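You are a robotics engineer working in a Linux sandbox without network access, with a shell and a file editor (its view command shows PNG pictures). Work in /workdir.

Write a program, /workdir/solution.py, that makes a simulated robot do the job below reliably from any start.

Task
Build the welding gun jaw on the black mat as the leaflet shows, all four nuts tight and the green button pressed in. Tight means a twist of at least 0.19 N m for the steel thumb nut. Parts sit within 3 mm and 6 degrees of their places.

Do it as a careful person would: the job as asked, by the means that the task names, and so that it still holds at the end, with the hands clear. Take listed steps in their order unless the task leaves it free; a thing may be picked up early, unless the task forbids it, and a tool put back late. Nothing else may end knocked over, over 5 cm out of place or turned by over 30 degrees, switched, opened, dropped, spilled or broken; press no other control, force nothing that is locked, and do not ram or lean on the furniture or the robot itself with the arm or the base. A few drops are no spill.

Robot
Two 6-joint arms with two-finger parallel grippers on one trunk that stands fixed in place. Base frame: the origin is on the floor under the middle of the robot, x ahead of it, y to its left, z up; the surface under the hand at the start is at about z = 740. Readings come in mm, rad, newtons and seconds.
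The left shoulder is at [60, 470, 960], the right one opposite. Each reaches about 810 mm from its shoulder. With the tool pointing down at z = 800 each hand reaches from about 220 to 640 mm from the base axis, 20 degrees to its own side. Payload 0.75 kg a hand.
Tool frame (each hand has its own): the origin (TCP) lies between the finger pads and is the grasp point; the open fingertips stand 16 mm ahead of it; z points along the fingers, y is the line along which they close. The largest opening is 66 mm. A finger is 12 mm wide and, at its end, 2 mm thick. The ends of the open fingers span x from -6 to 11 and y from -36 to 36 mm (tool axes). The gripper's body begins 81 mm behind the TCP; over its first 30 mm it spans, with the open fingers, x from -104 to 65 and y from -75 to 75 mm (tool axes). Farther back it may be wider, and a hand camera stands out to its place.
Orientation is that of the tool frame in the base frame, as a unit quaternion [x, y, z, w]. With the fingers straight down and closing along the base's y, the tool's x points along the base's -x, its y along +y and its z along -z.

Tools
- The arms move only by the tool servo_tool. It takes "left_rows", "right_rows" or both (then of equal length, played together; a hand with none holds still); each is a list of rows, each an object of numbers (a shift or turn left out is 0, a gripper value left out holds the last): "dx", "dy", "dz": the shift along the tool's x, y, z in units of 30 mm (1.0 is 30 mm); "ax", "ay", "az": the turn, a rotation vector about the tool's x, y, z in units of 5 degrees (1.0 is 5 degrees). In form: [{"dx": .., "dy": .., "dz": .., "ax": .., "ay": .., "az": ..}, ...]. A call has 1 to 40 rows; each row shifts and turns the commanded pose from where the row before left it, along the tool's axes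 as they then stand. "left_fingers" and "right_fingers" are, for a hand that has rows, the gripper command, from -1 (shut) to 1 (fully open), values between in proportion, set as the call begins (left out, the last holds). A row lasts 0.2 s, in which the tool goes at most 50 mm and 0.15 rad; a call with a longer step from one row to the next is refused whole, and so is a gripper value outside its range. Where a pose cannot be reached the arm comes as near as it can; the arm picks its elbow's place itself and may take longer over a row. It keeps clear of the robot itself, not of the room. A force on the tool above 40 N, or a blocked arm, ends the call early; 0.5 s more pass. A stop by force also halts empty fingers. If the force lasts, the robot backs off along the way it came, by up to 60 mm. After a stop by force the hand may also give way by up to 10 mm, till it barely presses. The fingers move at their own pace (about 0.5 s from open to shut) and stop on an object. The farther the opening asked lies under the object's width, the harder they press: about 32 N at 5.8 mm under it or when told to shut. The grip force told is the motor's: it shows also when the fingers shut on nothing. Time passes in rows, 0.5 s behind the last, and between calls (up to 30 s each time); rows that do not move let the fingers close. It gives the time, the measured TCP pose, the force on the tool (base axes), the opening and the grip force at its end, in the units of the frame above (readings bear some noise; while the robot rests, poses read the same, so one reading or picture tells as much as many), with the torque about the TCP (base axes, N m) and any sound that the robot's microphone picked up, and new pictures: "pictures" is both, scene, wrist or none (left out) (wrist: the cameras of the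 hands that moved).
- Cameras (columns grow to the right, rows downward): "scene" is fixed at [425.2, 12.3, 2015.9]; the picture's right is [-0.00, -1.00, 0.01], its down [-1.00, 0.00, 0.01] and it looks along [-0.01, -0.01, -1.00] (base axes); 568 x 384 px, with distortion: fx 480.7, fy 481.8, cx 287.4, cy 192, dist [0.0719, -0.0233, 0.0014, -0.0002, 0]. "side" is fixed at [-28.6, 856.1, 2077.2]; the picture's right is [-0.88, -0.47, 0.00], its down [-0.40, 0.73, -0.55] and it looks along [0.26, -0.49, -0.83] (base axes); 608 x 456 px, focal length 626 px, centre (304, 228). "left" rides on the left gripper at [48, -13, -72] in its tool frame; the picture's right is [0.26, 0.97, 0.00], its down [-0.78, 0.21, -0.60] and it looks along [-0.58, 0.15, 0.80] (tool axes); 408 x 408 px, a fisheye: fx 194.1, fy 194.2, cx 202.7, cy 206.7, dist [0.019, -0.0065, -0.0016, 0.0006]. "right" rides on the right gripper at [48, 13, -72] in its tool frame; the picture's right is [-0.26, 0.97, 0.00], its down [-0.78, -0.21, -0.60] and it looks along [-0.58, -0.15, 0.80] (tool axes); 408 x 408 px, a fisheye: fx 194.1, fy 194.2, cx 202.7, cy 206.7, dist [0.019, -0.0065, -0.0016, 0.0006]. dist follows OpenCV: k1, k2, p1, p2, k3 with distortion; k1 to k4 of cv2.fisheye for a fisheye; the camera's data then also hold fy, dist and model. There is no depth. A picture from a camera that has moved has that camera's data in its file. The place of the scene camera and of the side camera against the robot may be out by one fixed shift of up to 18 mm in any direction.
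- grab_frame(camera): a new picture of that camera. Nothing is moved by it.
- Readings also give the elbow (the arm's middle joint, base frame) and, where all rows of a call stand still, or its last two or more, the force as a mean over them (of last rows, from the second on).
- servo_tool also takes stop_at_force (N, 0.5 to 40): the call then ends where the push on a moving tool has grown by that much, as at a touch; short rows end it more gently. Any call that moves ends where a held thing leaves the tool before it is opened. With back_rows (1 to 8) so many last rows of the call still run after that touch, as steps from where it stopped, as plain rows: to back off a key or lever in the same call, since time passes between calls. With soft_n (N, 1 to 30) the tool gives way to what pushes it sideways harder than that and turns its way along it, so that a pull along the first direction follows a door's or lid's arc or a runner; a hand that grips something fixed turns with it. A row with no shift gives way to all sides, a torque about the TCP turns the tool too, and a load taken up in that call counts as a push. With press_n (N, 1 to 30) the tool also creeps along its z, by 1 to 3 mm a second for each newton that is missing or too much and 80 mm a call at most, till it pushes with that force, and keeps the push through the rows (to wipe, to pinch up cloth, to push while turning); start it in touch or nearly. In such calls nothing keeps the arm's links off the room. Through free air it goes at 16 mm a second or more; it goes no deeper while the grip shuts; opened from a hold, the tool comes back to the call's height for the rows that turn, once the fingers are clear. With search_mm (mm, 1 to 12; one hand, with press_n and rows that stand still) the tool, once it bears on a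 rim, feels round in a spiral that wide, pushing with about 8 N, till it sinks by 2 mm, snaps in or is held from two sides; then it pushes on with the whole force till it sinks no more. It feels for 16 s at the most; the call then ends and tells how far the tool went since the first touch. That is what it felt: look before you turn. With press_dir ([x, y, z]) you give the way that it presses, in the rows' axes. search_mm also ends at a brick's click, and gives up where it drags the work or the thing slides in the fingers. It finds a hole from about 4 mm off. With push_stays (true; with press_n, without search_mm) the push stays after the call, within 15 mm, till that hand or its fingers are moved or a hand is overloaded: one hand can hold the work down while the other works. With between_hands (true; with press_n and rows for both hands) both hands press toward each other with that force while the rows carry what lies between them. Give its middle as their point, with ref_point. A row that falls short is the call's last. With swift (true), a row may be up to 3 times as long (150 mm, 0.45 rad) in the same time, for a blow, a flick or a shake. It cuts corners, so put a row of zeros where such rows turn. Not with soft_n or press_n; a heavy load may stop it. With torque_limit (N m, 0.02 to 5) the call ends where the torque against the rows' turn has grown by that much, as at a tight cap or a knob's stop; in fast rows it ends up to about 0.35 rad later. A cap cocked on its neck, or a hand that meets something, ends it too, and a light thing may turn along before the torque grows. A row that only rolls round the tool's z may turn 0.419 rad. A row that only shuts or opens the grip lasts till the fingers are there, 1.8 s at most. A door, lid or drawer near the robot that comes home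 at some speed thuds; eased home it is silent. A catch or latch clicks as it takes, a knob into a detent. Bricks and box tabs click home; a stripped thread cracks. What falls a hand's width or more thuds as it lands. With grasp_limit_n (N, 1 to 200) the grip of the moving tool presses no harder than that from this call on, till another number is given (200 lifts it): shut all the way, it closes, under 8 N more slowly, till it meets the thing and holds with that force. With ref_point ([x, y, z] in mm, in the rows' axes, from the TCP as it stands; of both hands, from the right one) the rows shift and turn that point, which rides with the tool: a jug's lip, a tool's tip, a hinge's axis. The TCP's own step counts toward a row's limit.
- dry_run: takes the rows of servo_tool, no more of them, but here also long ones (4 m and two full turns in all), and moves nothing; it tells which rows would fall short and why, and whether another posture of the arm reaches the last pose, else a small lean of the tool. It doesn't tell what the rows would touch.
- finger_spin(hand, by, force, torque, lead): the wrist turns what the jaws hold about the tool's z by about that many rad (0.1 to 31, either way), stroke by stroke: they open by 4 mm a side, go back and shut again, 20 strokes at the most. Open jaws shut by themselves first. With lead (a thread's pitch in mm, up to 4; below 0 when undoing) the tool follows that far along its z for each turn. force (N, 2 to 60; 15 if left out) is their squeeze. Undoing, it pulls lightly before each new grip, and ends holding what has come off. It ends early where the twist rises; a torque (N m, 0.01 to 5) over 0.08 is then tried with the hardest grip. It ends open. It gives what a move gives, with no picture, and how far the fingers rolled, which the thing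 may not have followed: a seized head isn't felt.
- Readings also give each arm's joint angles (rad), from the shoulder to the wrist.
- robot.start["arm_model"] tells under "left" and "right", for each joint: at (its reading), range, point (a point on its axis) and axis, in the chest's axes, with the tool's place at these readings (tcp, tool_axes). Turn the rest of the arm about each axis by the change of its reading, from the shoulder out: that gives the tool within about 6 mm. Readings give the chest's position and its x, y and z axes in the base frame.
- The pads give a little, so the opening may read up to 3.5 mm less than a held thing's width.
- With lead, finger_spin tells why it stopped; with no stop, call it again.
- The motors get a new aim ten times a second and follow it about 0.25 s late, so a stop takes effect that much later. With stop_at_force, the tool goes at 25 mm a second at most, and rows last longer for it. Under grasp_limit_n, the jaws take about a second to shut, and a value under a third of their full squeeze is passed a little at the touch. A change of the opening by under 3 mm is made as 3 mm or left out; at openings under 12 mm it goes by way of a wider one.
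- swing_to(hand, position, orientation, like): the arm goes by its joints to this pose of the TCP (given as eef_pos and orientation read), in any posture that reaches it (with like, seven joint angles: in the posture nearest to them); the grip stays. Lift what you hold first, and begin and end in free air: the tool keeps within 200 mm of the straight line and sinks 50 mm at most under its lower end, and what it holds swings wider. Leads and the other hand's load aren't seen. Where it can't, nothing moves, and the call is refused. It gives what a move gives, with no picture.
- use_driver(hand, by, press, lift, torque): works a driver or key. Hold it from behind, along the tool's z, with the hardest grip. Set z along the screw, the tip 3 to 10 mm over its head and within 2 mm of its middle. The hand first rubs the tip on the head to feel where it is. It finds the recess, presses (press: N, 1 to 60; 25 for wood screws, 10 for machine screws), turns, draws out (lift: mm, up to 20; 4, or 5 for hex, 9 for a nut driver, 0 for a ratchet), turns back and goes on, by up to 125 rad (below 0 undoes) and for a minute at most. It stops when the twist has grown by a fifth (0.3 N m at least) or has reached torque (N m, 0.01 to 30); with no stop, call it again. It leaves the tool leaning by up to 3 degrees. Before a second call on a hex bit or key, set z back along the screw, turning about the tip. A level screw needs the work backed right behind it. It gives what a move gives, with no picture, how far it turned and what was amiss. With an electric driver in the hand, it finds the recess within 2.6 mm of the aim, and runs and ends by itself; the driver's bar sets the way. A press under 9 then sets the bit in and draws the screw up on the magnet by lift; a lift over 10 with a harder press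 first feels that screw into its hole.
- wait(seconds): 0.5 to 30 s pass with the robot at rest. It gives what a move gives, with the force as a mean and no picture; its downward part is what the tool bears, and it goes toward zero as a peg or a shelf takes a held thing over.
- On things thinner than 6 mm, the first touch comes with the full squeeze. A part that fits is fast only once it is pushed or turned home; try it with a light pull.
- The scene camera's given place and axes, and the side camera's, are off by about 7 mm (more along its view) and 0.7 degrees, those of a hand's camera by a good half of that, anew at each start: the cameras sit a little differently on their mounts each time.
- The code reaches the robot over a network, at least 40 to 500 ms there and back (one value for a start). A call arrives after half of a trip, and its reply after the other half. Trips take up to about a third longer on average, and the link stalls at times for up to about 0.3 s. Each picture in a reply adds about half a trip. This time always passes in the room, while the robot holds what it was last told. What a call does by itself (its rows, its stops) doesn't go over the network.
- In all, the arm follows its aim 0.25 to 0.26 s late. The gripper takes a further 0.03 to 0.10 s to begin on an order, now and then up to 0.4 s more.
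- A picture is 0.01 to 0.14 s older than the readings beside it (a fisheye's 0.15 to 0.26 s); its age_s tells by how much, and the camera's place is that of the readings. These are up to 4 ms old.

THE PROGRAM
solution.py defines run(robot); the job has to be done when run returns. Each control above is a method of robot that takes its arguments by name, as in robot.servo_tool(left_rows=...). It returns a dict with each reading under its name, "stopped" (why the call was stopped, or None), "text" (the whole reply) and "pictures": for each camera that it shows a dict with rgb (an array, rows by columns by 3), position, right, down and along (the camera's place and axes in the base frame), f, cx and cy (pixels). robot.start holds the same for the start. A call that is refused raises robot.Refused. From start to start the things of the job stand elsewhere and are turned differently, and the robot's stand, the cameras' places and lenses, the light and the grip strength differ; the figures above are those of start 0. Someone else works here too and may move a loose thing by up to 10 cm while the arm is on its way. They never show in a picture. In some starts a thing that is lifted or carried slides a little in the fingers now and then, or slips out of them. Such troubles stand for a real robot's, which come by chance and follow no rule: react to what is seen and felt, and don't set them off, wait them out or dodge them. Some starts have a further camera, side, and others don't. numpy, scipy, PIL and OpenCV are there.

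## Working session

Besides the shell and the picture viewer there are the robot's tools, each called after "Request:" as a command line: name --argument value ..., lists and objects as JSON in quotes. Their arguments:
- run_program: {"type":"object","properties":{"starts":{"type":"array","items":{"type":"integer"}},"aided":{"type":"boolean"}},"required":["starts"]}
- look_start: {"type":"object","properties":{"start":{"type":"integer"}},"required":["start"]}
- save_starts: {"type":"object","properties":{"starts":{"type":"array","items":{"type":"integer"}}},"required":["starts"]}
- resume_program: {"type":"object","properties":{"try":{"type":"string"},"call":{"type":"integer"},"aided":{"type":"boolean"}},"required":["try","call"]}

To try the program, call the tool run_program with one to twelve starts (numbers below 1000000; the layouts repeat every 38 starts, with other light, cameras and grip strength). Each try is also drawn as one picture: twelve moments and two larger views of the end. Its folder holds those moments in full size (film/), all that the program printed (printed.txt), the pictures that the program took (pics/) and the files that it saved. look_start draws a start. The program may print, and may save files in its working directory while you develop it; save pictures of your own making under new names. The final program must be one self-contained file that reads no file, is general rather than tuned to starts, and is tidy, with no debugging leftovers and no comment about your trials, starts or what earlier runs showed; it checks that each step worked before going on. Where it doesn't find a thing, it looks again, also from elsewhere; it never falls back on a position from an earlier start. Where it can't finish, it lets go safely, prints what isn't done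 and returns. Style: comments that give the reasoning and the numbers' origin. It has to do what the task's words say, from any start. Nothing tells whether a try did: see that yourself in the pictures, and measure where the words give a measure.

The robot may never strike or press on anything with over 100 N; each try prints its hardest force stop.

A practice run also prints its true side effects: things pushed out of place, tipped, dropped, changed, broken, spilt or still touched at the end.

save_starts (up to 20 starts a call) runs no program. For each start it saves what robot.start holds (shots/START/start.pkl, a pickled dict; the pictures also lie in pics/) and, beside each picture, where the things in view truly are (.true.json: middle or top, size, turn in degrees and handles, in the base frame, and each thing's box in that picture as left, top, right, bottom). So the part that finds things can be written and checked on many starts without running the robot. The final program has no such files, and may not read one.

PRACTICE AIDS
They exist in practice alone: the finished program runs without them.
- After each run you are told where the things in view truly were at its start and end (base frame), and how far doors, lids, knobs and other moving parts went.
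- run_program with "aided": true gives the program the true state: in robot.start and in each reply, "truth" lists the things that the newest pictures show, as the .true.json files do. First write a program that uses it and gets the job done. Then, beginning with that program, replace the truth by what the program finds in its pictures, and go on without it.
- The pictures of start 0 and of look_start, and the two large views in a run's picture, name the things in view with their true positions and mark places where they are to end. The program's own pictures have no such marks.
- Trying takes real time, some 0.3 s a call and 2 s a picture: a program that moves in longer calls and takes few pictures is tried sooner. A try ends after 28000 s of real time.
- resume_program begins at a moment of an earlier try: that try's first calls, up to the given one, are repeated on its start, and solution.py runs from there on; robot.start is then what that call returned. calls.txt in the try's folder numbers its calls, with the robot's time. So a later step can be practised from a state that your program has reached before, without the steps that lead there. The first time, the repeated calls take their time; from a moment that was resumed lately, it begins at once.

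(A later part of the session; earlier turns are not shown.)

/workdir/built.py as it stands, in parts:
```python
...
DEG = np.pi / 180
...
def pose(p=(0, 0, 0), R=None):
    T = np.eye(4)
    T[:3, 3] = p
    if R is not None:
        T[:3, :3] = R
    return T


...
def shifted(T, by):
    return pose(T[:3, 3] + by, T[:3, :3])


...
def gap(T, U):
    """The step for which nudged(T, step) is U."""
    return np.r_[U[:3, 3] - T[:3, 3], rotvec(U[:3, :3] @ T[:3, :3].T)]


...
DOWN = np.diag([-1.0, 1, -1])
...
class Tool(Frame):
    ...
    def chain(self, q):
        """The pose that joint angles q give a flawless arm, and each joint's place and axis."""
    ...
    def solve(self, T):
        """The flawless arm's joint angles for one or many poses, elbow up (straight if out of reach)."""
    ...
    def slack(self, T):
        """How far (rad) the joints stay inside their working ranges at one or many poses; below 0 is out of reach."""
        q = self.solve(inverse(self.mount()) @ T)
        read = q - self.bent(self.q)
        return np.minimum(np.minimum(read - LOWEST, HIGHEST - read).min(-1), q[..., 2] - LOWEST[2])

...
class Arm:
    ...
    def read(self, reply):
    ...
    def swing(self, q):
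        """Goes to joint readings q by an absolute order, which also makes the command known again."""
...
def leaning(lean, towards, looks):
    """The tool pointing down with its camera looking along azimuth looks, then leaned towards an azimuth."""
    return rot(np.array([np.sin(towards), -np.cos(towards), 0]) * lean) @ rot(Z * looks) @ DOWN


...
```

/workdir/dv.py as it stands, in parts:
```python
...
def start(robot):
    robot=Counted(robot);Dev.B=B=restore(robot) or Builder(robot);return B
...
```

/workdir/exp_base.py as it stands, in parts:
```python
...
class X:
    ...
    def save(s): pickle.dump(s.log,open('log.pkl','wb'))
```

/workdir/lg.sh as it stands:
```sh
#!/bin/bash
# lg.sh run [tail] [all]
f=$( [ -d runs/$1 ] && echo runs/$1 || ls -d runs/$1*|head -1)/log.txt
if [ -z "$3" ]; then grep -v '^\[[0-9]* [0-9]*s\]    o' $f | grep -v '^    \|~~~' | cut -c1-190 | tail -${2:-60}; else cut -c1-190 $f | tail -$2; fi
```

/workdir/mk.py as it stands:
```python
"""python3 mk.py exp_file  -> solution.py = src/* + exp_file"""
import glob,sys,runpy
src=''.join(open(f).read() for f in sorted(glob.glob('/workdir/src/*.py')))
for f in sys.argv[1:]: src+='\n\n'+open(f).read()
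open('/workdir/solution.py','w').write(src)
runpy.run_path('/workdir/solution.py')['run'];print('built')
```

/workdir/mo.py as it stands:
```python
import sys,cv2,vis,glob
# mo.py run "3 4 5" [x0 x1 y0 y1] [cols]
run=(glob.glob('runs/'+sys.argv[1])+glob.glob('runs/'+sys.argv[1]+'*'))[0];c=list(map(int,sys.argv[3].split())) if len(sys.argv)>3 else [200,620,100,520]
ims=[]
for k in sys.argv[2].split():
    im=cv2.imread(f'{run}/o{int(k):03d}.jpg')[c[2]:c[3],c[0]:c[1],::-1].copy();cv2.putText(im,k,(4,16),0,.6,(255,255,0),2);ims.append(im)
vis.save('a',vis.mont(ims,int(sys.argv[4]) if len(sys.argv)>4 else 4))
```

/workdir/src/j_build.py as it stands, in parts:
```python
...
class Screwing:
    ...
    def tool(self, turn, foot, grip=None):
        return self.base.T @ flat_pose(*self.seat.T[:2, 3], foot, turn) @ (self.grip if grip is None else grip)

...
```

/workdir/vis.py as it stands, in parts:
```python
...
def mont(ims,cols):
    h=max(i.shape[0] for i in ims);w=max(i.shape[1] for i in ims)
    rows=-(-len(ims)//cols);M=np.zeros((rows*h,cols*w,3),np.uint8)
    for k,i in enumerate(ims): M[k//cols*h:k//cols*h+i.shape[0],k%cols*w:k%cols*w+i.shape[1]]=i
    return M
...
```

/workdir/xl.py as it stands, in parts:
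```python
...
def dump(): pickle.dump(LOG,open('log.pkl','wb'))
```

```bash
cd /workdir && sed -i "s/re.match('stops so far: .d+\$'/re.match('stops so far: [0-9]+\$'/" dv.py; grep -h -A1 "RESULT" runs/0{3,4}*/log.txt | grep -B1 "TRUE steel link" | grep -v "^--" | cut -c1-110; ./lg.sh 040_start22 3000 all | awk -F'[][ ]' '$2>=310 && $2<=322' | cut -c1-170;  ./lg.sh 040_start8 3000 | grep confirm | grep "\[2[0-9][0-9]\. 3[0-9][0-9]\." | head -12 | cut -c1-170
```

```text
[306 908s]   RESULT [ 0.25 -0.21  0.43] z 14.4 tilt 1.1 base [464.08 185.93] -90.0
[306 908s]     TRUE steel link pin [119.9  97.9  26.4] yaw -118.0 tilt 0 foot/top [14.7 37.7]
[310 948s]   RESULT [0.03 0.27 3.32] z 17.3 tilt 0.9 base [453.12 173.5 ] -89.5
[310 948s]     TRUE steel link pin [123.5  99.7  30. ] yaw -39.0 tilt 10 foot/top [17.7 43.7]
[401 1401s]   RESULT [-0.03  0.06  1.11] z 15.1 tilt 0.8 base [406.97  77.29] -92.8
[401 1401s]     TRUE steel link pin [119.6  99.9  26.4] yaw 0.0 tilt 2 foot/top [14.7 38.7]
[253 798s]   RESULT [0.13 0.04 1.18] z 15.2 tilt 0.3 base [409.91 167.3 ] -89.0
[253 798s]     TRUE steel link pin [127.  100.9  26.3] yaw -13.0 tilt 0 foot/top [14.7 37.7]
[307 994s]   RESULT [0.08 0.02 0.77] z 14.8 tilt 0.4 base [406.59  18.11] -89.7
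[307 994s]     TRUE steel link pin [119.6  97.8  26.5] yaw -119.0 tilt 0 foot/top [14.7 37.7]
[310 960s]    o210 l 0.87 s1.9 n6 F[-1.33  0.61 -2.68] w39.1 z829 cpu0.0
[310 960s]   RESULT [-0.59  0.18 -0.21] z 45.8 tilt 0.2 base [409.5  166.48] -88.7
[310 960s]     TRUE white thrust washer [124.7  49.7  35.2] yaw -165.0 tilt 1 foot/top [32.7 38.7]
[310 960s]     TRUE brown insulating washer [99.5  0.2 49.2] yaw -120.0 tilt 0 foot/top [46.7 51.7]
[310 960s]     TRUE white thrust washer [124.6  49.7  11.2] yaw -120.0 tilt 0 foot/top [ 8.7 14.7]
[310 960s]     TRUE brown insulating washer [ 5.5  1.3 49.2] yaw -119.0 tilt 0 foot/top [46.7 51.7]
[310 960s] SEAT 15 thumb nut
[311 965s]    o211 l 0.85 s1.6 n4 F[ 3.16 -2.85 -2.23] w65.9 z808 cpu0.0
[312 969s]    o212 l 0.82 s0.8 n5 F[ 2.66 -2.81 -1.73] w65.9 z806 cpu0.0
[312 969s]   confirm thumb nut False [297. 199. 746.] [('nut', 50, 0.46, 1), ('nut', 45, 0.53, 84), ('nut', 41, 0.36, 179), ('spacer', 22, 0.42, 87)] cpu0.3
[312 969s]    track thumb nut 0.00
[312 969s]   SEARCH thumb nut [297.27 199.44 755.  ]
[313 973s]    o213 l 0.80 s1.2 n7 F[-0.05  0.55 -2.98] w65.9 z879 cpu0.1
[314 976s]    o214 l 0.83 s0.8 n7 F[ 3.5  -2.46 -0.63] w65.9 z880 cpu0.0
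[315 978s]    o215 l 0.79 s1.0 n7 F[-2.67  2.95 -0.43] w65.9 z883 cpu0.1
[316 981s]    o216 l 0.81 s0.9 n7 F[-3.52  2.32 -0.57] w65.9 z881 cpu0.1
[317 985s]    o217 l 0.83 s1.2 n7 F[-1.75  3.36 -0.17] w65.9 z879 cpu0.0
[317 985s]   found [array([294., 365., 747.]), array([242.,  94., 747.]), array([614., 334., 747.]), array([298., 202., 749.])]
[318 993s]    o218 l 0.86 s1.2 n4 F[ 3.01 -3.39 -2.11] w65.9 z809 cpu0.0
[319 997s]    o219 l 0.82 s0.6 n5 F[ 3.21 -2.76 -2.  ] w65.9 z808 cpu0.0
[319 997s]   confirm thumb nut False [298. 202. 749.] [('nut', 59, 0.48, 77), ('nut', 53, 0.48, 1), ('nut', 42, 0.43, 179), ('spacer', 24, 0.46, 88)] cpu0.3
[319 997s]    track thumb nut 0.00
[319 997s]   SEARCH thumb nut [297.74 202.11 755.  ]
[320 1001s]    o220 l 0.80 s1.0 n7 F[-0.09  0.09 -3.  ] w65.9 z879 cpu0.1
[321 1004s]    o221 l 0.82 s0.5 n6 F[ 3.64 -2.26 -0.26] w65.9 z880 cpu0.1
[322 1006s]    o222 l 0.80 s1.1 n7 F[-2.65  2.69 -0.31] w65.9 z880 cpu0.1
[32 147s]   confirm white sleeve False [274. 389. 745.] [('nut', 21, 0.36, 114), ('nut', 19, 0.23, 89), ('pin', 18, 0.46, 63), ('pin', 16, 0.45, 143), ('nut', 16, 0.56, 6
[122 505s]   confirm white sleeve False [230. 384. 777.] [('nut', 45, 0.49, 154), ('nut', 34, 0.44, 134), ('nut', 18, 0.32, 179), ('nut', 9, 0.89, 0), ('washer', 2, 0.21,
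[124 512s]   confirm white sleeve False [231. 359. 777.] [('sleeve', 29, 0.54, 89), ('nut', 22, 0.35, 0), ('pin', 19, 0.33, 86), ('nut', 18, 0.44, 88), ('washer', -10, 0.
[179 747s]   confirm white sleeve False [210. 386. 783.] [('sleeve', 10, 0.6, 1), ('pin', 7, 0.73, 31), ('nut', 5, 0.42, 91), ('pin', 3, 0.57, 154), ('nut', 1, 0.31, 180)
[187 778s]   confirm white sleeve False [250. 344. 755.] [('washer', -14, 0.24, 0)] cpu0.3
[237 941s]   confirm white sleeve False [244. 384. 773.] [('spacer', 2, 0.54, 89), ('washer', -34, 0.1, 0)] cpu0.4
[432 1743s]   confirm white sleeve False [260. 334. 773.] [] cpu0.3
[615 2477s]   confirm white sleeve False [288. 388. 755.] [('nut', 23, 0.45, 112), ('pin', 22, 0.54, 148), ('nut', 19, 0.55, 68), ('pin', 17, 0.45, 64), ('pin', 11, 0.3, 
```

```bash
cd /workdir && grep "^\[12[12] " runs/040_start8/log.txt | cut -c1-80; python3 - <<'E'
import cv2,vis,re
n=[int(x) for x in re.findall(r'\[12[12] \d+s\]    o(\d+)',open('runs/040_start8/log.txt').read())]
ims=[cv2.imread(f'runs/040_start22/o{k}.jpg')[150:470,250:570,::-1] for k in (211,212)]+[cv2.imread(f'runs/040_start8/o{k:03d}.jpg')[150:470,250:570,::-1] for k in n]
vis.save('a',vis.mont([cv2.resize(i,None,fx=1.6,fy=1.6) for i in ims],2))
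E
```

```text
[121 501s]    o76 l 0.69 s1.3 n3 F[-3.43  1.81  0.18] w66.0 z837 cpu0.1
[122 505s]    o77 l 0.77 s1.0 n5 F[ 3.6  -1.23 -1.72] w66.0 z836 cpu0.1
[122 505s]   confirm white sleeve False [230. 384. 777.] [('nut', 45, 0.49, 154)
```

View /workdir/v/a.png

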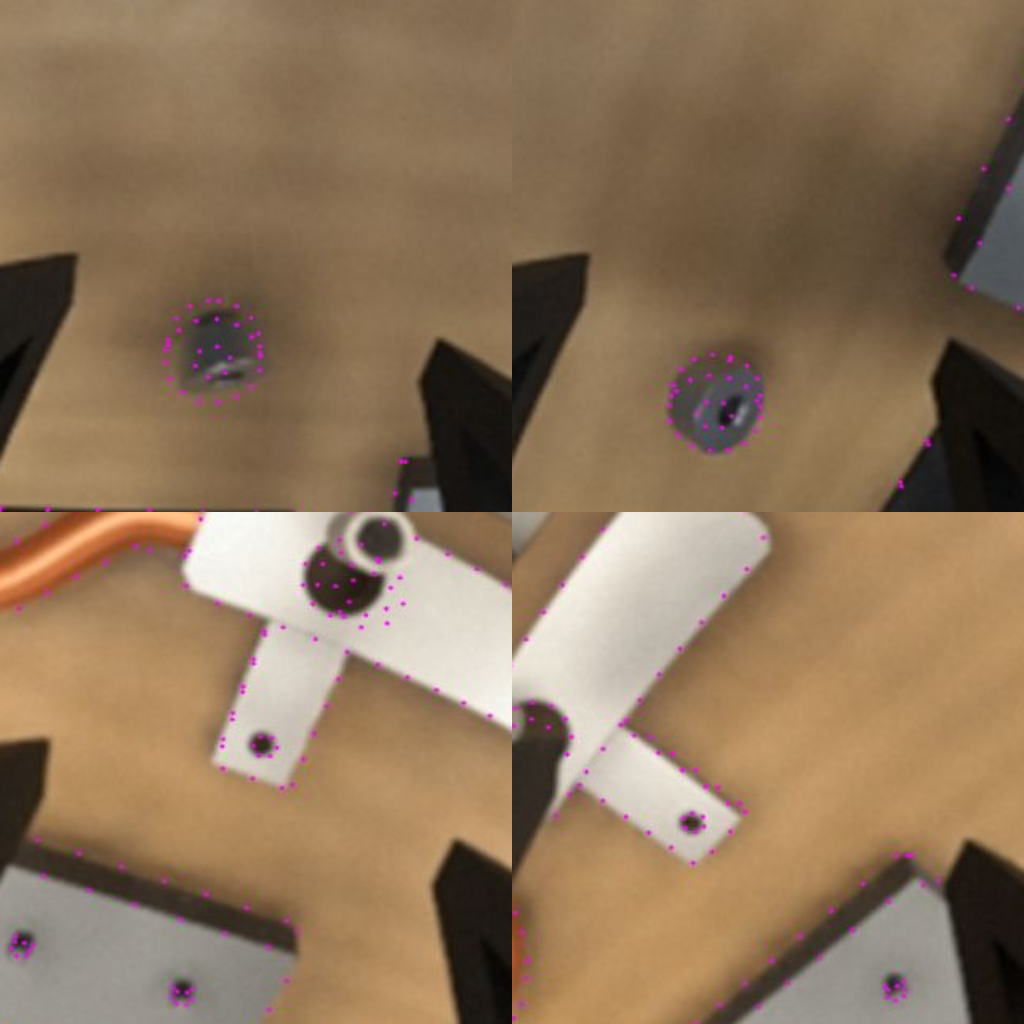

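```bash
cd /workdir && ./lg.sh 040_start30 3000 all | awk -F'[][ ]' '$2>=357 && $2<=500 || $2>=625 && $2<=680' | grep -v "    o[0-9]* . 0.[6789]\|TRUE {'top\|REPLY" | sed 's/ base .*//; s/  */ /g' | cut -c1-110
```

```text
[357 1144s] RESULT [-0.2 0.43 0.16] z 46.2 tilt 0.2
[357 1144s] TRUE white thrust washer [116.9 47.6 35.4] yaw 83.0 tilt 1 foot/top [32.7 38.7]
[357 1144s] TRUE brown insulating washer [92.5 -1.3 49.4] yaw -165.0 tilt 0 foot/top [46.7 51.7]
[357 1144s] TRUE white thrust washer [116.9 47.6 11.4] yaw -151.0 tilt 0 foot/top [ 8.7 14.7]
[357 1144s] TRUE brown insulating washer [-2.5 -1.6 49.4] yaw -120.0 tilt 0 foot/top [46.7 51.7]
[357 1144s] SEAT 15 thumb nut
[359 1153s] confirm thumb nut True [345. -80. 748.] [('nut', 96, 0.76, 0), ('nut', 63, 0.56, 77), ('nut', 62, 
[359 1153s] plan right g0 cost 1.15 tilt 8 q6 29 open 40 rise 0.0 -> GOAL [406. 18. 802.] tilt 7 q6 -6 open 40
[364 1171s] hold w23.3 mid [ 3.55 -0. 10.84]
[365 1174s] plan right g4 cost 1.12 -> GOAL [406. 18. 802.] tilt 8 q6 -6 open 40 rise 0.0 cpu0.0
[366 1178s] gate 63.0 h 91.8 miss [ 1.69 0.76 0.09 -0.64 0.15]
[367 1180s] gate 63.0 h 66.4 miss [ 0.17 0.61 -0.27 -0.04 -0.14]
[368 1183s] gate 63.0 h 63.6 miss [-0.18 0.39 -0.48 -0.5 -0.11]
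[368 1183s] wobble
[369 1187s] gate 63.0 h 59.9 miss [ 0.38 -0.2 -0.07 -0.24 0.43]
[371 1190s] SEAT 15 thumb nut
[372 1192s] RESULT [ 0.33 -0.11 1. ] z 60.0 tilt 0.4
[372 1192s] stroke left lean 1 arc 322 cpu0.3
[376 1208s] foot 59.7 miss [-0. -0.2 -0.6]
[378 1220s] made 322 M0.01 F[-1.4 0.4 -0.4] w23.7 31.5
[381 1232s] foot 58.8 miss [-0.4 0.9 -1.5]
[383 1244s] made 322 M0.00 F[-1.1 0.7 2.5] w24.1 30.7
[386 1257s] foot 57.7 miss [-0.1 -0.8 -0.4]
[388 1270s] made 322 M0.00 F[ 4.1 -6.3 5.8] w23.3 31.5
[391 1283s] foot 56.5 miss [ 1. -0.4 0.1]
[393 1296s] made 322 M0.00 F[ 0.8 -1. 3.4] w23.3 30.7
[396 1309s] foot 55.4 miss [ 0.1 -0.1 -2.6]
[398 1320s] made 322 M0.02 F[ 0.5 -2.3 5.7] w23.7 30.9
[401 1333s] foot 54.5 miss [ 0.1 0.7 -0.7]
[407 1347s] made 322 M0.06 F[-9.5 8.6 3.6] w23.7 31.0
[410 1360s] foot 53.2 miss [-0.2 0.4 -1.5]
[416 1375s] made 322 M0.27 F[ 2.9 -4.5 -0.2] w23.3 30.8
[418 1384s] foot 52.2 miss [-0.6 -0.5 -0.5]
[427 1396s] made 105 M0.25 F[ 0.3 -0.1 4.5] w23.7 30.4
[428 1398s] TIGHT 0.27 foot 1.2
[428 1398s] SEAT 16 thumb nut
[430 1407s] confirm thumb nut True [370. 152. 766.] [('nut', 51, 0.6, 1)] cpu0.4
[430 1407s] plan left g0 cost 1.43 tilt 16 q6 -1 open 40 rise 0.0 -> GOAL [405. -74. 802.] tilt 15 q6 -160 ope
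[433 1414s] hold w23.7 mid [ 3.16 -0. 13.71]
[434 1416s] plan left g4 cost 1.36 -> GOAL [405. -74. 802.] tilt 15 q6 -160 open 41 rise 0.0 cpu0.0
[436 1428s] gate 63.0 h 88.2 miss [-3.35 -0.88 0.13 0.4 -0.21]
[437 1430s] gate 63.0 h 65.8 miss [-1.37 0.61 0.38 0.49 -0.16]
[438 1432s] gate 63.0 h 59.8 miss [-0.77 -0.01 0.16 0.35 -0.4 ]
[440 1437s] SEAT 16 thumb nut
[441 1438s] RESULT [-0.5 -0.08 0.65] z 59.6 tilt 0.3
[441 1438s] stroke right lean 1 arc 322 cpu0.3
[446 1460s] foot 59.7 miss [ 0.7 -0.4 0.3]
[448 1471s] made 322 M0.01 F[-2.7 -1.1 0.3] w23.3 30.7
[451 1483s] foot 58.6 miss [0.3 0.4 0.2]
[453 1496s] made 322 M0.00 F[-2.4 -3. 2.8] w23.3 30.9
[456 1509s] foot 57.9 miss [ 0.5 -1.3 -1.6]
[458 1520s] made 322 M0.00 F[-0.9 -0.4 6.1] w23.7 30.6
[460 1531s] foot 56.6 miss [1. 2.8 0.1]
[462 1542s] made 322 M0.00 F[1.2 0.7 7.8] w23.3 30.9
[465 1555s] foot 55.6 miss [ 0.4 0.2 -1.1]
[467 1566s] made 322 M0.01 F[-2.8 -3.5 7. ] w23.3 30.8
[470 1579s] foot 54.3 miss [ 0.4 0.1 -0.8]
[476 1593s] made 322 M0.01 F[-1.5 0.7 -8.6] w23.7 30.7
[479 1606s] foot 53.3 miss [-0.1 -0.6 -1.2]
[485 1623s] made 322 M0.25 F[ 0.5 2.2 -6. ] w23.7 31.4
[487 1632s] foot 52.4 miss [2.3 0.2 0.4]
[496 1643s] made 105 M0.25 F[3.1 4.3 0.6] w23.7 30.5
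[497 1646s] TIGHT 0.25 foot 1.4
[497 1646s] SEAT 17 thumb nut
[628 2148s] made 105 M0.05 F[-5.7 4.9 1.8] w24.1 31.4
[629 2153s] foot 48.2 miss [-0.7 0.7 -1.7]
[634 2163s] made 105 M0.02 F[-3.5 1.8 0.2] w23.3 31.4
[635 2168s] foot 47.8 miss [-0.8 0.9 -2.1]
[640 2177s] made 105 M0.15 F[-4. 2.8 0.1] w23.3 30.8
[641 2182s] foot 47.5 miss [-1. 0.8 -1. ]
[650 2195s] made 105 M0.28 F[-2.3 -1.4 -1. ] w23.3 31.1
[651 2199s] foot 47.4 miss [ 0.2 -0.9 -0. ]
[660 2212s] made 105 M0.32 F[-2.4 -0.8 -0.9] w23.7 31.0
[661 2215s] TIGHT 0.32 foot 1.4
[661 2215s] stroke left lean 1 arc 322 cpu0.2
[664 2224s] foot 51.8 miss [-1.6 1.5 0.3]
[673 2236s] made 105 M0.32 F[ 4.2 -4.5 0.3] w23.3 31.1
[674 2241s] foot 51.8 miss [ 1.7 -3.4 -0.4]
[677 2248s] TROUBLE the left hand was stopped: stopped in row 2 (left hand): the held thing left the tool; the
```

```bash
cd /workdir && ./lg.sh 040_start2 3000 all | awk -F'[][ ]' '$2>=577 && $2<=634' | grep -v "    o[0-9]* . 0.[6789]\|TRUE {'top\|REPLY" | sed 's/ base .*//; s/  */ /g' | cut -c1-130;  ./lg.sh 040_start2 3000 all | grep "made\|TIGHT\|stroke" | sed 's/ F.*//; s/.*s\] *//' | tr '\n' ';'
```

```text
[577 1986s] TIGHT 0.33 foot 0.8
[577 1986s] SEAT 17 thumb nut
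[581 2001s] confirm thumb nut True [332. 382. 748.] [('nut', 66, 0.65, 1), ('nut', 54, 0.54, 99), ('nut', 46, 0.34, 179)] cpu0.4
[581 2001s] plan left g0 cost 1.59 tilt 23 q6 12 open 40 rise 0.0 -> GOAL [451. -49. 797.] tilt 23 q6 -150 open 40 rise 0.0 cpu0.1
[582 2006s] track thumb nut 0.62
[584 2010s] hold w23.3 mid [ 2.43 -0. 13.91]
[585 2012s] track thumb nut 0.55
[585 2012s] plan left g4 cost 1.45 -> GOAL [451. -49. 797.] tilt 19 q6 -152 open 40 rise 0.0 cpu0.0
[587 2024s] gate 58.0 h 69.0 miss [-4.58 -1.59 -1.54 2.82 -0.21]
[588 2027s] track thumb nut 0.67
[588 2027s] gate 58.0 h 62.2 miss [ 0.11 -1.66 0.58 -2.39 -0.18]
[589 2029s] gate 58.0 h 62.1 miss [ 2.84 0.13 1.02 0.93 -0.29]
[589 2029s] wobble
[590 2034s] track thumb nut 0.70
[590 2034s] gate 58.0 h 62.2 miss [ 3.24 0.51 1.68 1.3 -0.02]
[591 2037s] gate 58.0 h 62.4 miss [0.39 1.39 1.16 1.69 0.31]
[592 2041s] track thumb nut 0.67
[592 2041s] gate 58.0 h 62.5 miss [ 2.18 2. -0.01 -1.56 0.05]
[592 2041s] wobble
[593 2045s] track thumb nut 0.67
[593 2045s] gate 58.0 h 62.5 miss [ 1.21 1.33 0.87 -0.24 0.08]
[594 2047s] track thumb nut 0.66
[594 2047s] gate 58.0 h 62.0 miss [-0.06 -0.2 0.19 1.24 0.1 ]
[595 2050s] track thumb nut 0.67
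[595 2050s] gate 58.0 h 62.0 miss [ 3.81 0.63 -0.91 -2.24 0.21]
[595 2050s] wobble
[596 2054s] track thumb nut 0.64
[596 2054s] gate 58.0 h 61.9 miss [ 1.77 1.48 -0.21 -0.42 -0.02]
[597 2057s] track thumb nut 0.68
[597 2057s] gate 58.0 h 61.7 miss [ 1.91 -0.97 -2.01 -2.48 -0.03]
[598 2060s] track thumb nut 0.64
[598 2060s] gate 58.0 h 61.7 miss [ 4.2 -0.37 1.03 -2.28 0.23]
[598 2060s] wobble
[599 2064s] track thumb nut 0.68
[599 2064s] gate 58.0 h 61.5 miss [ 2.9 -0.14 1.72 0.61 -0.1 ]
[600 2068s] track thumb nut 0.70
[600 2068s] gate 58.0 h 61.7 miss [ 0.09 -0.86 0.62 -0.03 0.1 ]
[601 2070s] gate 58.0 h 61.5 miss [ 1.32 -0.5 0.5 -0.7 0.14]
[601 2070s] wobble
[602 2074s] track thumb nut 0.68
[602 2074s] gate 58.0 h 61.6 miss [0.6 2.66 1.41 1.34 0.22]
[603 2078s] track thumb nut 0.69
[603 2078s] gate 58.0 h 61.1 miss [ 0.76 -1.86 0.81 0.67 -0.21]
[604 2080s] track thumb nut 0.66
[604 2080s] gate 58.0 h 61.6 miss [ 3.69 -1.18 0.1 -2.26 -0.12]
[604 2080s] wobble
[605 2084s] track thumb nut 0.68
[605 2084s] gate 58.0 h 61.8 miss [ 0.54 2.11 0.97 -0.55 0.06]
[606 2086s] track thumb nut 0.67
[606 2086s] gate 58.0 h 61.9 miss [ 0.09 0.35 -0.29 -1.49 0.08]
[607 2088s] track thumb nut 0.58
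[607 2088s] gate 58.0 h 61.6 miss [0.81 0.65 0.87 1.75 0.15]
[607 2088s] wobble
[608 2092s] track thumb nut 0.64
[608 2092s] gate 58.0 h 60.3 miss [0.64 2.42 0.95 0.78 0.21]
[609 2096s] gate 58.0 h 60.6 miss [ 1.21 -1.31 -0.05 1.3 -0.34]
[610 2100s] track thumb nut 0.65
[610 2100s] gate 58.0 h 60.8 miss [ 2.97 -0.84 -0.56 -4.17 -0.01]
[610 2100s] wobble
[611 2104s] track thumb nut 0.61
[611 2104s] gate 58.0 h 58.8 miss [ 0.61 -0.77 1.42 0.59 -0.02]
[611 2104s] TROUBLE the thumb nut does not go on
[613 2107s] track thumb nut 0.60
[613 2107s] plan left g4 cost 1.13 -> GOAL [300. 100. 740.] tilt 20 q6 2 open 40 rise 0.0 cpu0.1
[615 2120s] track thumb nut 0.48
[620 2131s] confirm thumb nut True [307. 88. 749.] [('nut', 98, 0.73, 1), ('nut', 78, 0.5, 179), ('nut', 34, 0.38, 93)] cpu0.5
[620 2131s] plan right g0 cost 1.30 tilt 15 q6 8 open 40 rise 0.0 -> GOAL [452. -49. 797.] tilt 15 q6 2 open 40 rise 0.0 cpu0.1
[626 2151s] hold w23.3 mid [ 5.65 -0.01 14.98]
[627 2153s] plan right g4 cost 1.18 -> GOAL [452. -49. 797.] tilt 15 q6 2 open 40 rise 0.0 cpu0.0
[628 2158s] gate 58.0 h 93.0 miss [-0.84 -0.84 0.09 -0.33 0.11]
[629 2160s] gate 58.0 h 62.1 miss [-0.29 -1.08 0.31 -0.09 0.14]
[630 2163s] gate 58.0 h 54.7 miss [-0.75 -0.17 0.03 -0.04 0.26]
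[632 2167s] SEAT 17 thumb nut
[633 2168s] RESULT [-0.45 -0.12 0.91] z 54.9 tilt 0.4
[633 2168s] stroke right lean 15 arc 127 cpu0.2
stroke left lean 1 arc 322 cpu0.3;made 322 M0.00;made 322 M0.00;made 322 M0.02;made 322 M0.01;made 322 M0.03;made 322 M0.07;made 322 M0.25;made 105 M0.32;TIGHT 0.32 foot 1.2;stroke right lean 1 arc 322 cpu0.3;made 322 M0.04;made 322 M0.00;made 322 M0.05;made 322 M0.00;made 322 M0.02;made 322 M0.06;made 322 M0.31;made 105 M0.33;TIGHT 0.33 foot 0.8;stroke right lean 15 arc 127 cpu0.2;made 127 M0.00;made 127 M0.00;made 127 M0.00;made 127 M0.01;made 127 M0.00;made 127 M0.00;made 127 M0.00;made 127 M0.00;made 127 M0.01;made 127 M0.02;made 127 M0.01;made 127 M0.00;made 127 M0.01;made 127 M0.03;made 127 M0.02;made 127 M0.03;made 127 M0.01;made 127 M0.26;made 105 M0.27;TIGHT 0.27 foot 1.5;stroke left lean 10 arc 157 cpu0.2;made 157 M0.00;made 157 M0.02;made 157 M0.00;made 157 M0.00;made 157 M0.03;made 157 M0.01;made 157 M0.04;made 157 M0.00;made 157 M0.03;made 157 M0.01;made 157 M0.03;made 157 M0.02;made 157 M0.04;made 157 M0.33;made 105 M0.27;TIGHT 0.33 foot 1.1;stroke left lean 1 arc 322 cpu0.3;made 105 M0.24;made 105 M0.32;TIGHT 0.32 foot 1.0;stroke right lean 1 arc 322 cpu0.3;made 45 M0.00;made 105 M0.31;stroke right lean 1 arc 322 cpu0.3;stroke right lean 1 arc 322 cpu0.3;stroke right lean 1 arc 322 cpu0.3;stroke right lean 1 arc 322 cpu0.3;stroke right lean 1 arc 322 cpu0.3;stroke right lean 1 arc 322 cpu0.3;stroke right lean 1 arc 322 cpu0.2;
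```

```bash
cd /workdir && grep "^\[\(581\|583\|585\|588\|589\|595\) " runs/040_start2/log.txt | grep "   o" | cut -c1-90; python3 mo.py 040_start2 "$(grep "^\[\(581\|583\|585\|588\|589\|595\) " runs/040_start2/log.txt | grep -o "   o[0-9]*" | tr -d ' o' | tr '\n' ' ')" "200 620 100 520" 3
```

```text
[581 2001s]    o361 l 0.84 s0.3 n1 F[-0.06  0.6   1.93] w65.9 z810 cpu0.0
[583 2008s]    o363 l 0.62 s1.9 n2 F[-2.62  1.61  1.8 ] w40.0 z764 cpu0.0
[585 2012s]    o364 l 0.66 s0.7 n1 F[ 0.31  0.22 -3.62] w23.3 z797 cpu0.0
[588 2027s]    o366 l 0.95 s1.9 n2 F[-2.91  3.89  8.5 ] w23.3 z825 cpu0.0
[589 2029s]    o367 l 0.96 s1.8 n2 F[-7.21  8.97  8.21] w23.3 z825 cpu0.1
[595 2050s]    o373 l 0.95 s1.6 n2 F[ 3.25 -4.05 12.2 ] w23.3 z825 cpu0.1
```

View /workdir/v/a.png

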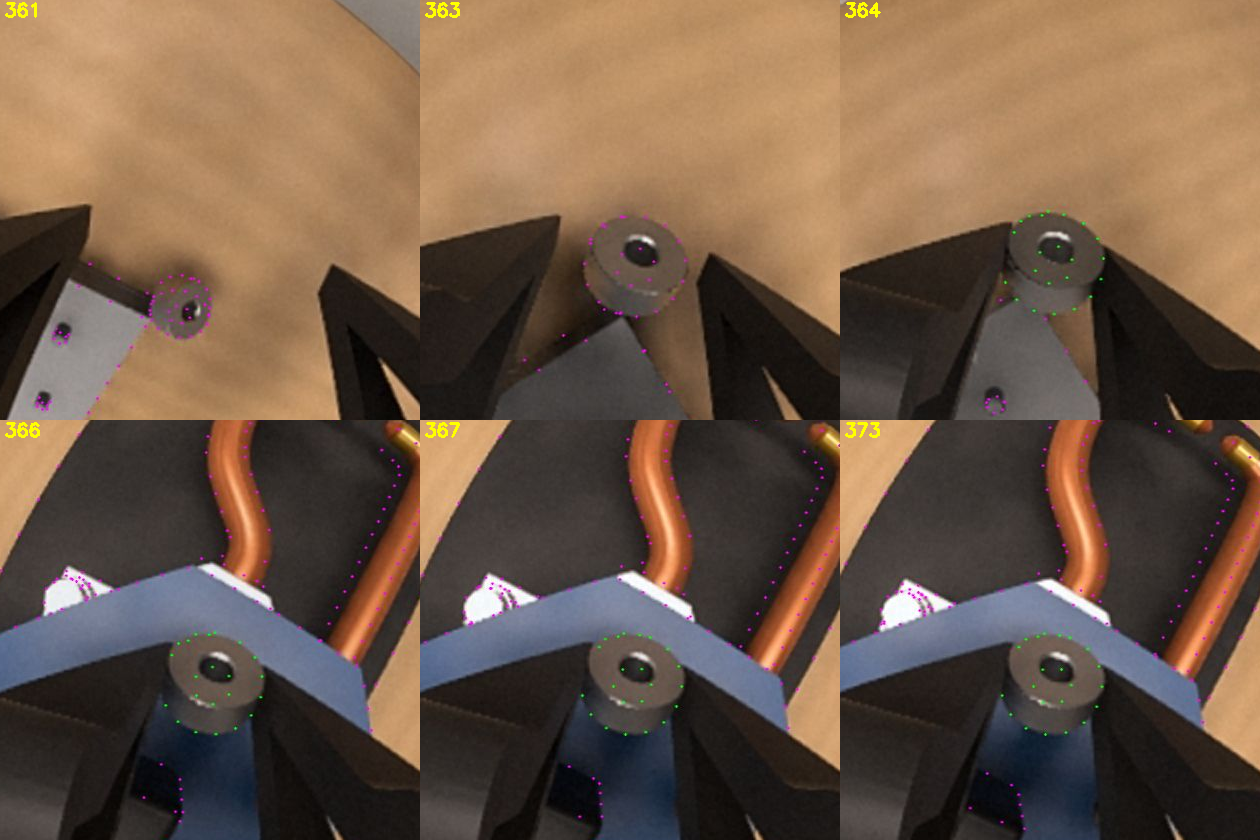

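```bash
cd /workdir && for c in 620 625 627 629; do grep "^\[$c " runs/040_start2/log.txt | grep "   o" | cut -c1-90; done; python3 - <<'E'
import cv2,vis,re
L=open('runs/040_start2/log.txt').read()
n=[int(re.findall(r'\[%d \d+s\]    o(\d+)'%c,L)[0]) for c in (580,581,583,588,619,620,627,629)]
ims=[]
for k in n:
    im=cv2.imread(f'runs/040_start2/o{k:03d}.jpg')[280:460,320:500,::-1];ims.append(cv2.resize(im,None,fx=2.5,fy=2.5,interpolation=cv2.INTER_CUBIC))
vis.save('a',vis.mont(ims,4))
E
```

```text
[620 2131s]    o393 l 0.85 s1.1 n7 F[-1.36  3.    1.21] w65.9 z808 cpu0.1
[627 2153s]    o396 r 0.82 s1.9 n5 F[ 1.93  4.01 -2.92] w23.3 z802 cpu0.1
[629 2160s]    o398 r 0.91 s1.5 n7 F[0.76 1.13 0.97] w23.3 z828 cpu0.1
```

View /workdir/v/a.png

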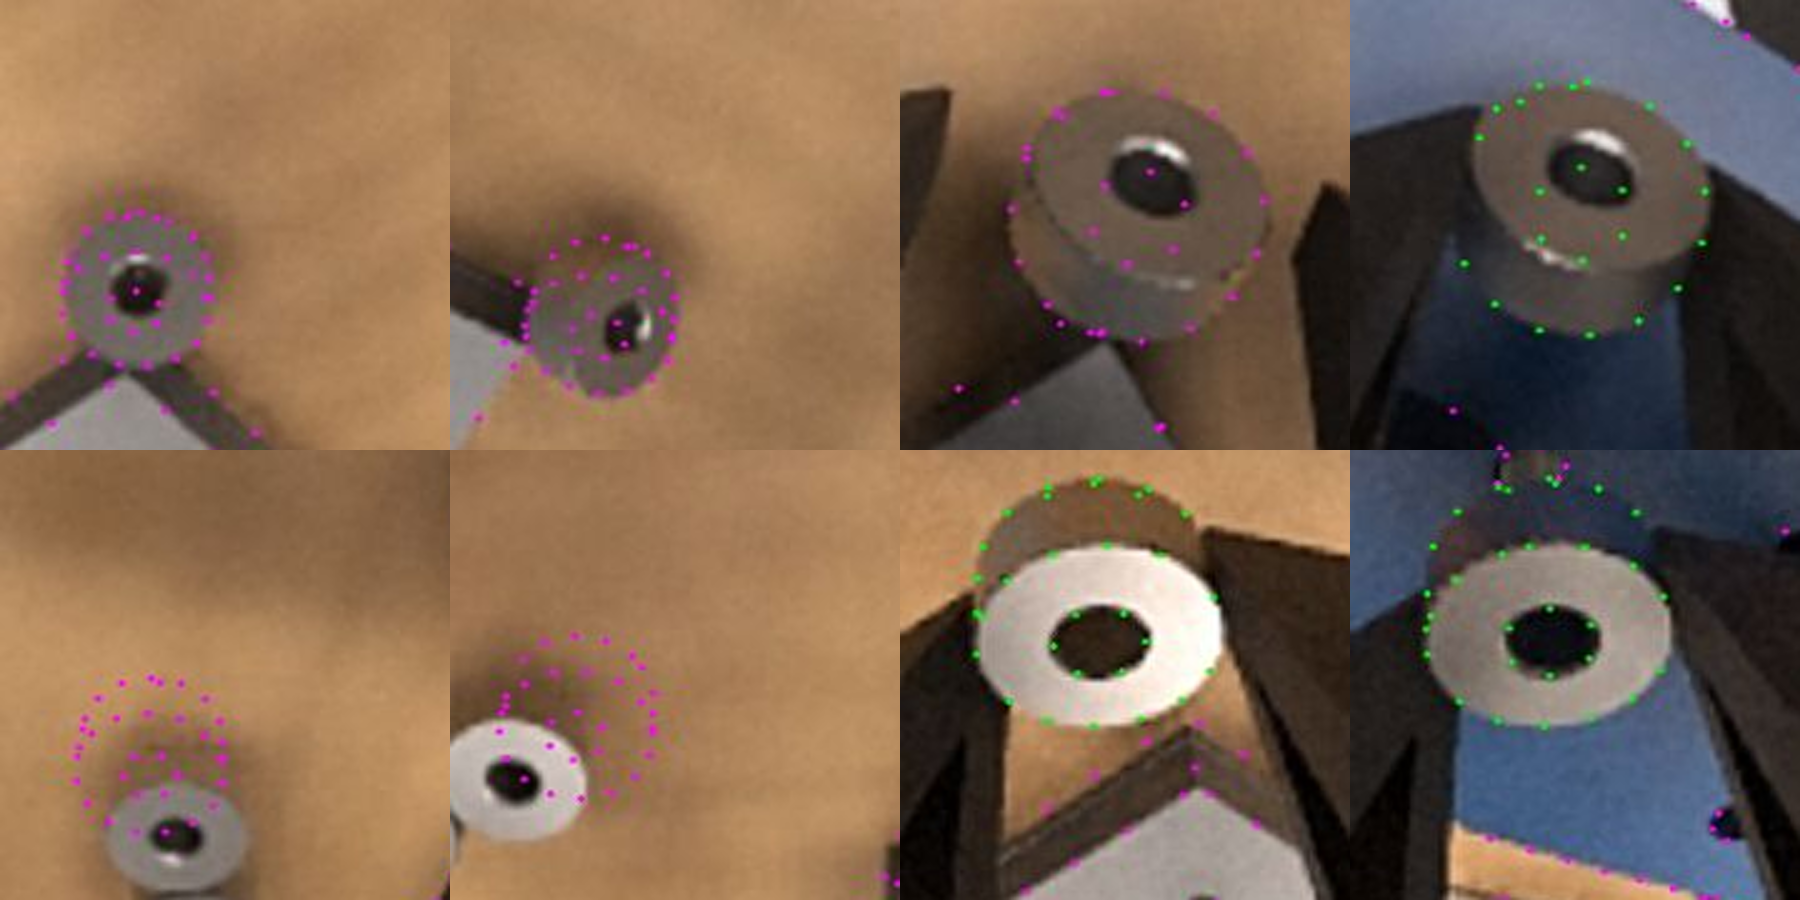

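```bash
cd /workdir && cat > x12.py <<'E'
def main(robot):
    B=start(robot);rng=np.random.default_rng(int(robot.start['left_eef_pos'][0]*10));out=[]
    for a in B.arms:
        a.swing(a.tool.solve(pose((330,640*a.sign,1000),DOWN)))
    for a in B.arms:
        a.swing(a.tool.solve(pose((380,330*a.sign,960),DOWN)))
        n=0
        while n<130:
            p=np.array([rng.uniform(180,290),a.sign*rng.uniform(-60,620),748])
            T=pose(p,leaning(rng.uniform(0,1)**1.5*45*DEG,rng.uniform(0,6.3),rng.uniform(0,6.3)))
            Ts=np.array([shifted(T,Z*h) for h in np.r_[150,np.arange(116,-1,-4)]])
            if a.tool.slack(Ts).min()<2*DEG: continue
            q0=a.tool.solve(a.aim);q1=a.tool.solve(Ts[0])
            way=[a.tool.chain(q0+(q1-q0)*s)[0] for s in np.linspace(0,1,9)[1:]]+list(Ts[1:])
            rows=[];U=a.aim
            for V in way:
                s=gap(U,V);R=U[:3,:3];rows.append(dict(zip(("dx","dy","dz","ax","ay","az"),map(float,np.r_[s[:3]/30@R,s[3:]/(5*DEG)@R]))));U=V
            r=robot.dry_run(**{a.side+'_rows':rows});n+=1
            out.append((a.side,np.array(way),r['text']))
        a.swing(a.tool.solve(pose((330,640*a.sign,1000),DOWN)))
    pickle.dump(out,open('guard.pkl','wb'));print(len(out))
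E
python3 mk.py dv.py x12.py
```

```text
built
```

Request:
run_program --starts '[20,8,22]' --aided true

```text
start 20: the program ran to its end; ended at 106 s after 266 calls; force stops 0; side effects: none; picture: runs/041_start20/film.png
truly, at the start (base frame, mm): brown insulating strip middle [226.0, -273.0, 755.0], turned -106.0 degrees; white insulating sleeve middle [279.0, 286.0, 755.0], turned -119.0 degrees; white thrust washer middle [480.0, 387.0, 769.0], turned -90.0 degrees; brown insulating washer middle [480.0, 237.0, 768.0], turned -90.0 degrees; brown insulating strip middle [282.0, -289.0, 755.0], turned -106.0 degrees; white insulating sleeve middle [299.0, 436.0, 755.0], turned -7.0 degrees; white thrust washer middle [480.0, 312.0, 769.0], turned -90.0 degrees; brown insulating washer middle [425.0, 237.0, 768.0], turned -90.0 degrees; straight copper arm middle [258.0, -46.0, 749.0], turned -90.0 degrees; brass pivot bush middle [204.0, 187.0, 755.0], turned -133.0 degrees; hooked copper arm middle [230.0, 307.0, 749.0], turned -90.0 degrees; small air cylinder middle [410.0, -259.0, 754.0], turned -172.0 degrees; steel link pin middle [612.0, 260.0, 751.0], turned 177.0 degrees; black spacer middle [441.0, 443.0, 749.0], turned -78.0 degrees; blue handle plate middle [504.0, -394.0, 760.0], turned -17.0 degrees; green trigger button middle [395.0, 486.0, 749.0], turned 76.0 degrees
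truly, at the end (base frame, mm): brown insulating strip middle [226.0, -273.0, 755.0], turned -106.0 degrees; white insulating sleeve middle [279.0, 286.0, 755.0], turned -119.0 degrees; white thrust washer middle [480.0, 387.0, 769.0], turned -90.0 degrees; brown insulating washer middle [480.0, 237.0, 768.0], turned -90.0 degrees; brown insulating strip middle [282.0, -289.0, 755.0], turned -106.0 degrees; white insulating sleeve middle [299.0, 436.0, 755.0], turned -7.0 degrees; white thrust washer middle [480.0, 312.0, 769.0], turned -90.0 degrees; brown insulating washer middle [425.0, 237.0, 768.0], turned -90.0 degrees; straight copper arm middle [258.0, -46.0, 749.0], turned -90.0 degrees; brass pivot bush middle [204.0, 187.0, 755.0], turned -133.0 degrees; hooked copper arm middle [230.0, 307.0, 749.0], turned -90.0 degrees; small air cylinder middle [410.0, -259.0, 754.0], turned -172.0 degrees; steel link pin middle [612.0, 260.0, 751.0], turned 177.0 degrees; black spacer middle [441.0, 443.0, 749.0], turned -78.0 degrees; blue handle plate middle [504.0, -394.0, 760.0], turned -17.0 degrees; green trigger button middle [395.0, 486.0, 749.0], turned 76.0 degrees
260

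start 8: the program ran to its end; ended at 94 s after 266 calls; force stops 0; side effects: none; picture: runs/041_start8/film.png
truly, at the start (base frame, mm): brown insulating strip middle [262.0, -240.0, 755.0], turned -100.0 degrees; white insulating sleeve middle [345.0, 139.0, 755.0], turned -148.0 degrees; white thrust washer middle [530.0, 387.0, 769.0], turned -90.0 degrees; brown insulating washer middle [530.0, 237.0, 768.0], turned -90.0 degrees; brown insulating strip middle [320.0, -251.0, 755.0], turned -100.0 degrees; white insulating sleeve middle [225.0, 384.0, 773.0], turned -166.0 degrees; white thrust washer middle [530.0, 312.0, 769.0], turned -90.0 degrees; brown insulating washer middle [475.0, 237.0, 768.0], turned -90.0 degrees; straight copper arm middle [292.0, -5.0, 749.0], turned -90.0 degrees; brass pivot bush middle [601.0, 296.0, 755.0], turned 29.0 degrees; hooked copper arm middle [257.0, 348.0, 749.0], turned -90.0 degrees; small air cylinder middle [383.0, -336.0, 754.0], turned -88.0 degrees; steel link pin middle [646.0, 417.0, 751.0], turned -162.0 degrees; black spacer middle [320.0, 173.0, 749.0], turned 72.0 degrees; blue handle plate middle [510.0, -342.0, 760.0], turned -74.0 degrees; green trigger button middle [283.0, 168.0, 749.0], turned 112.0 degrees
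truly, at the end (base frame, mm): brown insulating strip middle [262.0, -240.0, 755.0], turned -100.0 degrees; white insulating sleeve middle [345.0, 139.0, 755.0], turned -148.0 degrees; white thrust washer middle [530.0, 387.0, 769.0], turned -90.0 degrees; brown insulating washer middle [530.0, 237.0, 768.0], turned -90.0 degrees; brown insulating strip middle [320.0, -251.0, 755.0], turned -100.0 degrees; white insulating sleeve middle [225.0, 384.0, 773.0], turned -166.0 degrees; white thrust washer middle [530.0, 312.0, 769.0], turned -90.0 degrees; brown insulating washer middle [475.0, 237.0, 768.0], turned -90.0 degrees; straight copper arm middle [292.0, -5.0, 749.0], turned -90.0 degrees; brass pivot bush middle [601.0, 296.0, 755.0], turned 29.0 degrees; hooked copper arm middle [257.0, 348.0, 749.0], turned -90.0 degrees; small air cylinder middle [383.0, -336.0, 754.0], turned -88.0 degrees; steel link pin middle [646.0, 417.0, 751.0], turned -162.0 degrees; black spacer middle [320.0, 173.0, 749.0], turned 72.0 degrees; blue handle plate middle [510.0, -342.0, 760.0], turned -74.0 degrees; green trigger button middle [283.0, 168.0, 749.0], turned 112.0 degrees
260

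start 22: the program ran to its end; ended at 67 s after 266 calls; force stops 0; side effects: none; picture: runs/041_start22/film.png
truly, at the start (base frame, mm): brown insulating strip middle [286.0, -233.0, 755.0], turned -80.0 degrees; white insulating sleeve middle [551.0, 487.0, 755.0], turned 9.0 degrees; white thrust washer middle [530.0, 437.0, 769.0], turned -90.0 degrees; brown insulating washer middle [530.0, 287.0, 768.0], turned -90.0 degrees; brown insulating strip middle [343.0, -224.0, 755.0], turned -80.0 degrees; white insulating sleeve middle [578.0, 417.0, 755.0], turned -69.0 degrees; white thrust washer middle [530.0, 362.0, 769.0], turned -90.0 degrees; brown insulating washer middle [475.0, 287.0, 768.0], turned -90.0 degrees; straight copper arm middle [285.0, 40.0, 749.0], turned -90.0 degrees; brass pivot bush middle [337.0, 172.0, 749.0], turned -91.0 degrees; hooked copper arm middle [263.0, 359.0, 749.0], turned -90.0 degrees; small air cylinder middle [427.0, -303.0, 754.0], turned -87.0 degrees; steel link pin middle [579.0, 212.0, 751.0], turned 0.0 degrees; black spacer middle [609.0, 486.0, 749.0], turned -144.0 degrees; blue handle plate middle [558.0, -302.0, 760.0], turned 11.0 degrees; green trigger button middle [620.0, 379.0, 749.0], turned 151.0 degrees
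truly, at the end (base frame, mm): brown insulating strip middle [286.0, -233.0, 755.0], turned -80.0 degrees; white insulating sleeve middle [551.0, 487.0, 755.0], turned 9.0 degrees; white thrust washer middle [530.0, 437.0, 769.0], turned -90.0 degrees; brown insulating washer middle [530.0, 287.0, 768.0], turned -90.0 degrees; brown insulating strip middle [343.0, -224.0, 755.0], turned -80.0 degrees; white insulating sleeve middle [578.0, 417.0, 755.0], turned -69.0 degrees; white thrust washer middle [530.0, 362.0, 769.0], turned -90.0 degrees; brown insulating washer middle [475.0, 287.0, 768.0], turned -90.0 degrees; straight copper arm middle [285.0, 40.0, 749.0], turned -90.0 degrees; brass pivot bush middle [337.0, 172.0, 749.0], turned -91.0 degrees; hooked copper arm middle [263.0, 359.0, 749.0], turned -90.0 degrees; small air cylinder middle [427.0, -303.0, 754.0], turned -87.0 degrees; steel link pin middle [579.0, 212.0, 751.0], turned 0.0 degrees; black spacer middle [609.0, 486.0, 749.0], turned -144.0 degrees; blue handle plate middle [558.0, -302.0, 760.0], turned 11.0 degrees; green trigger button middle [620.0, 379.0, 749.0], turned 151.0 degrees
260
```

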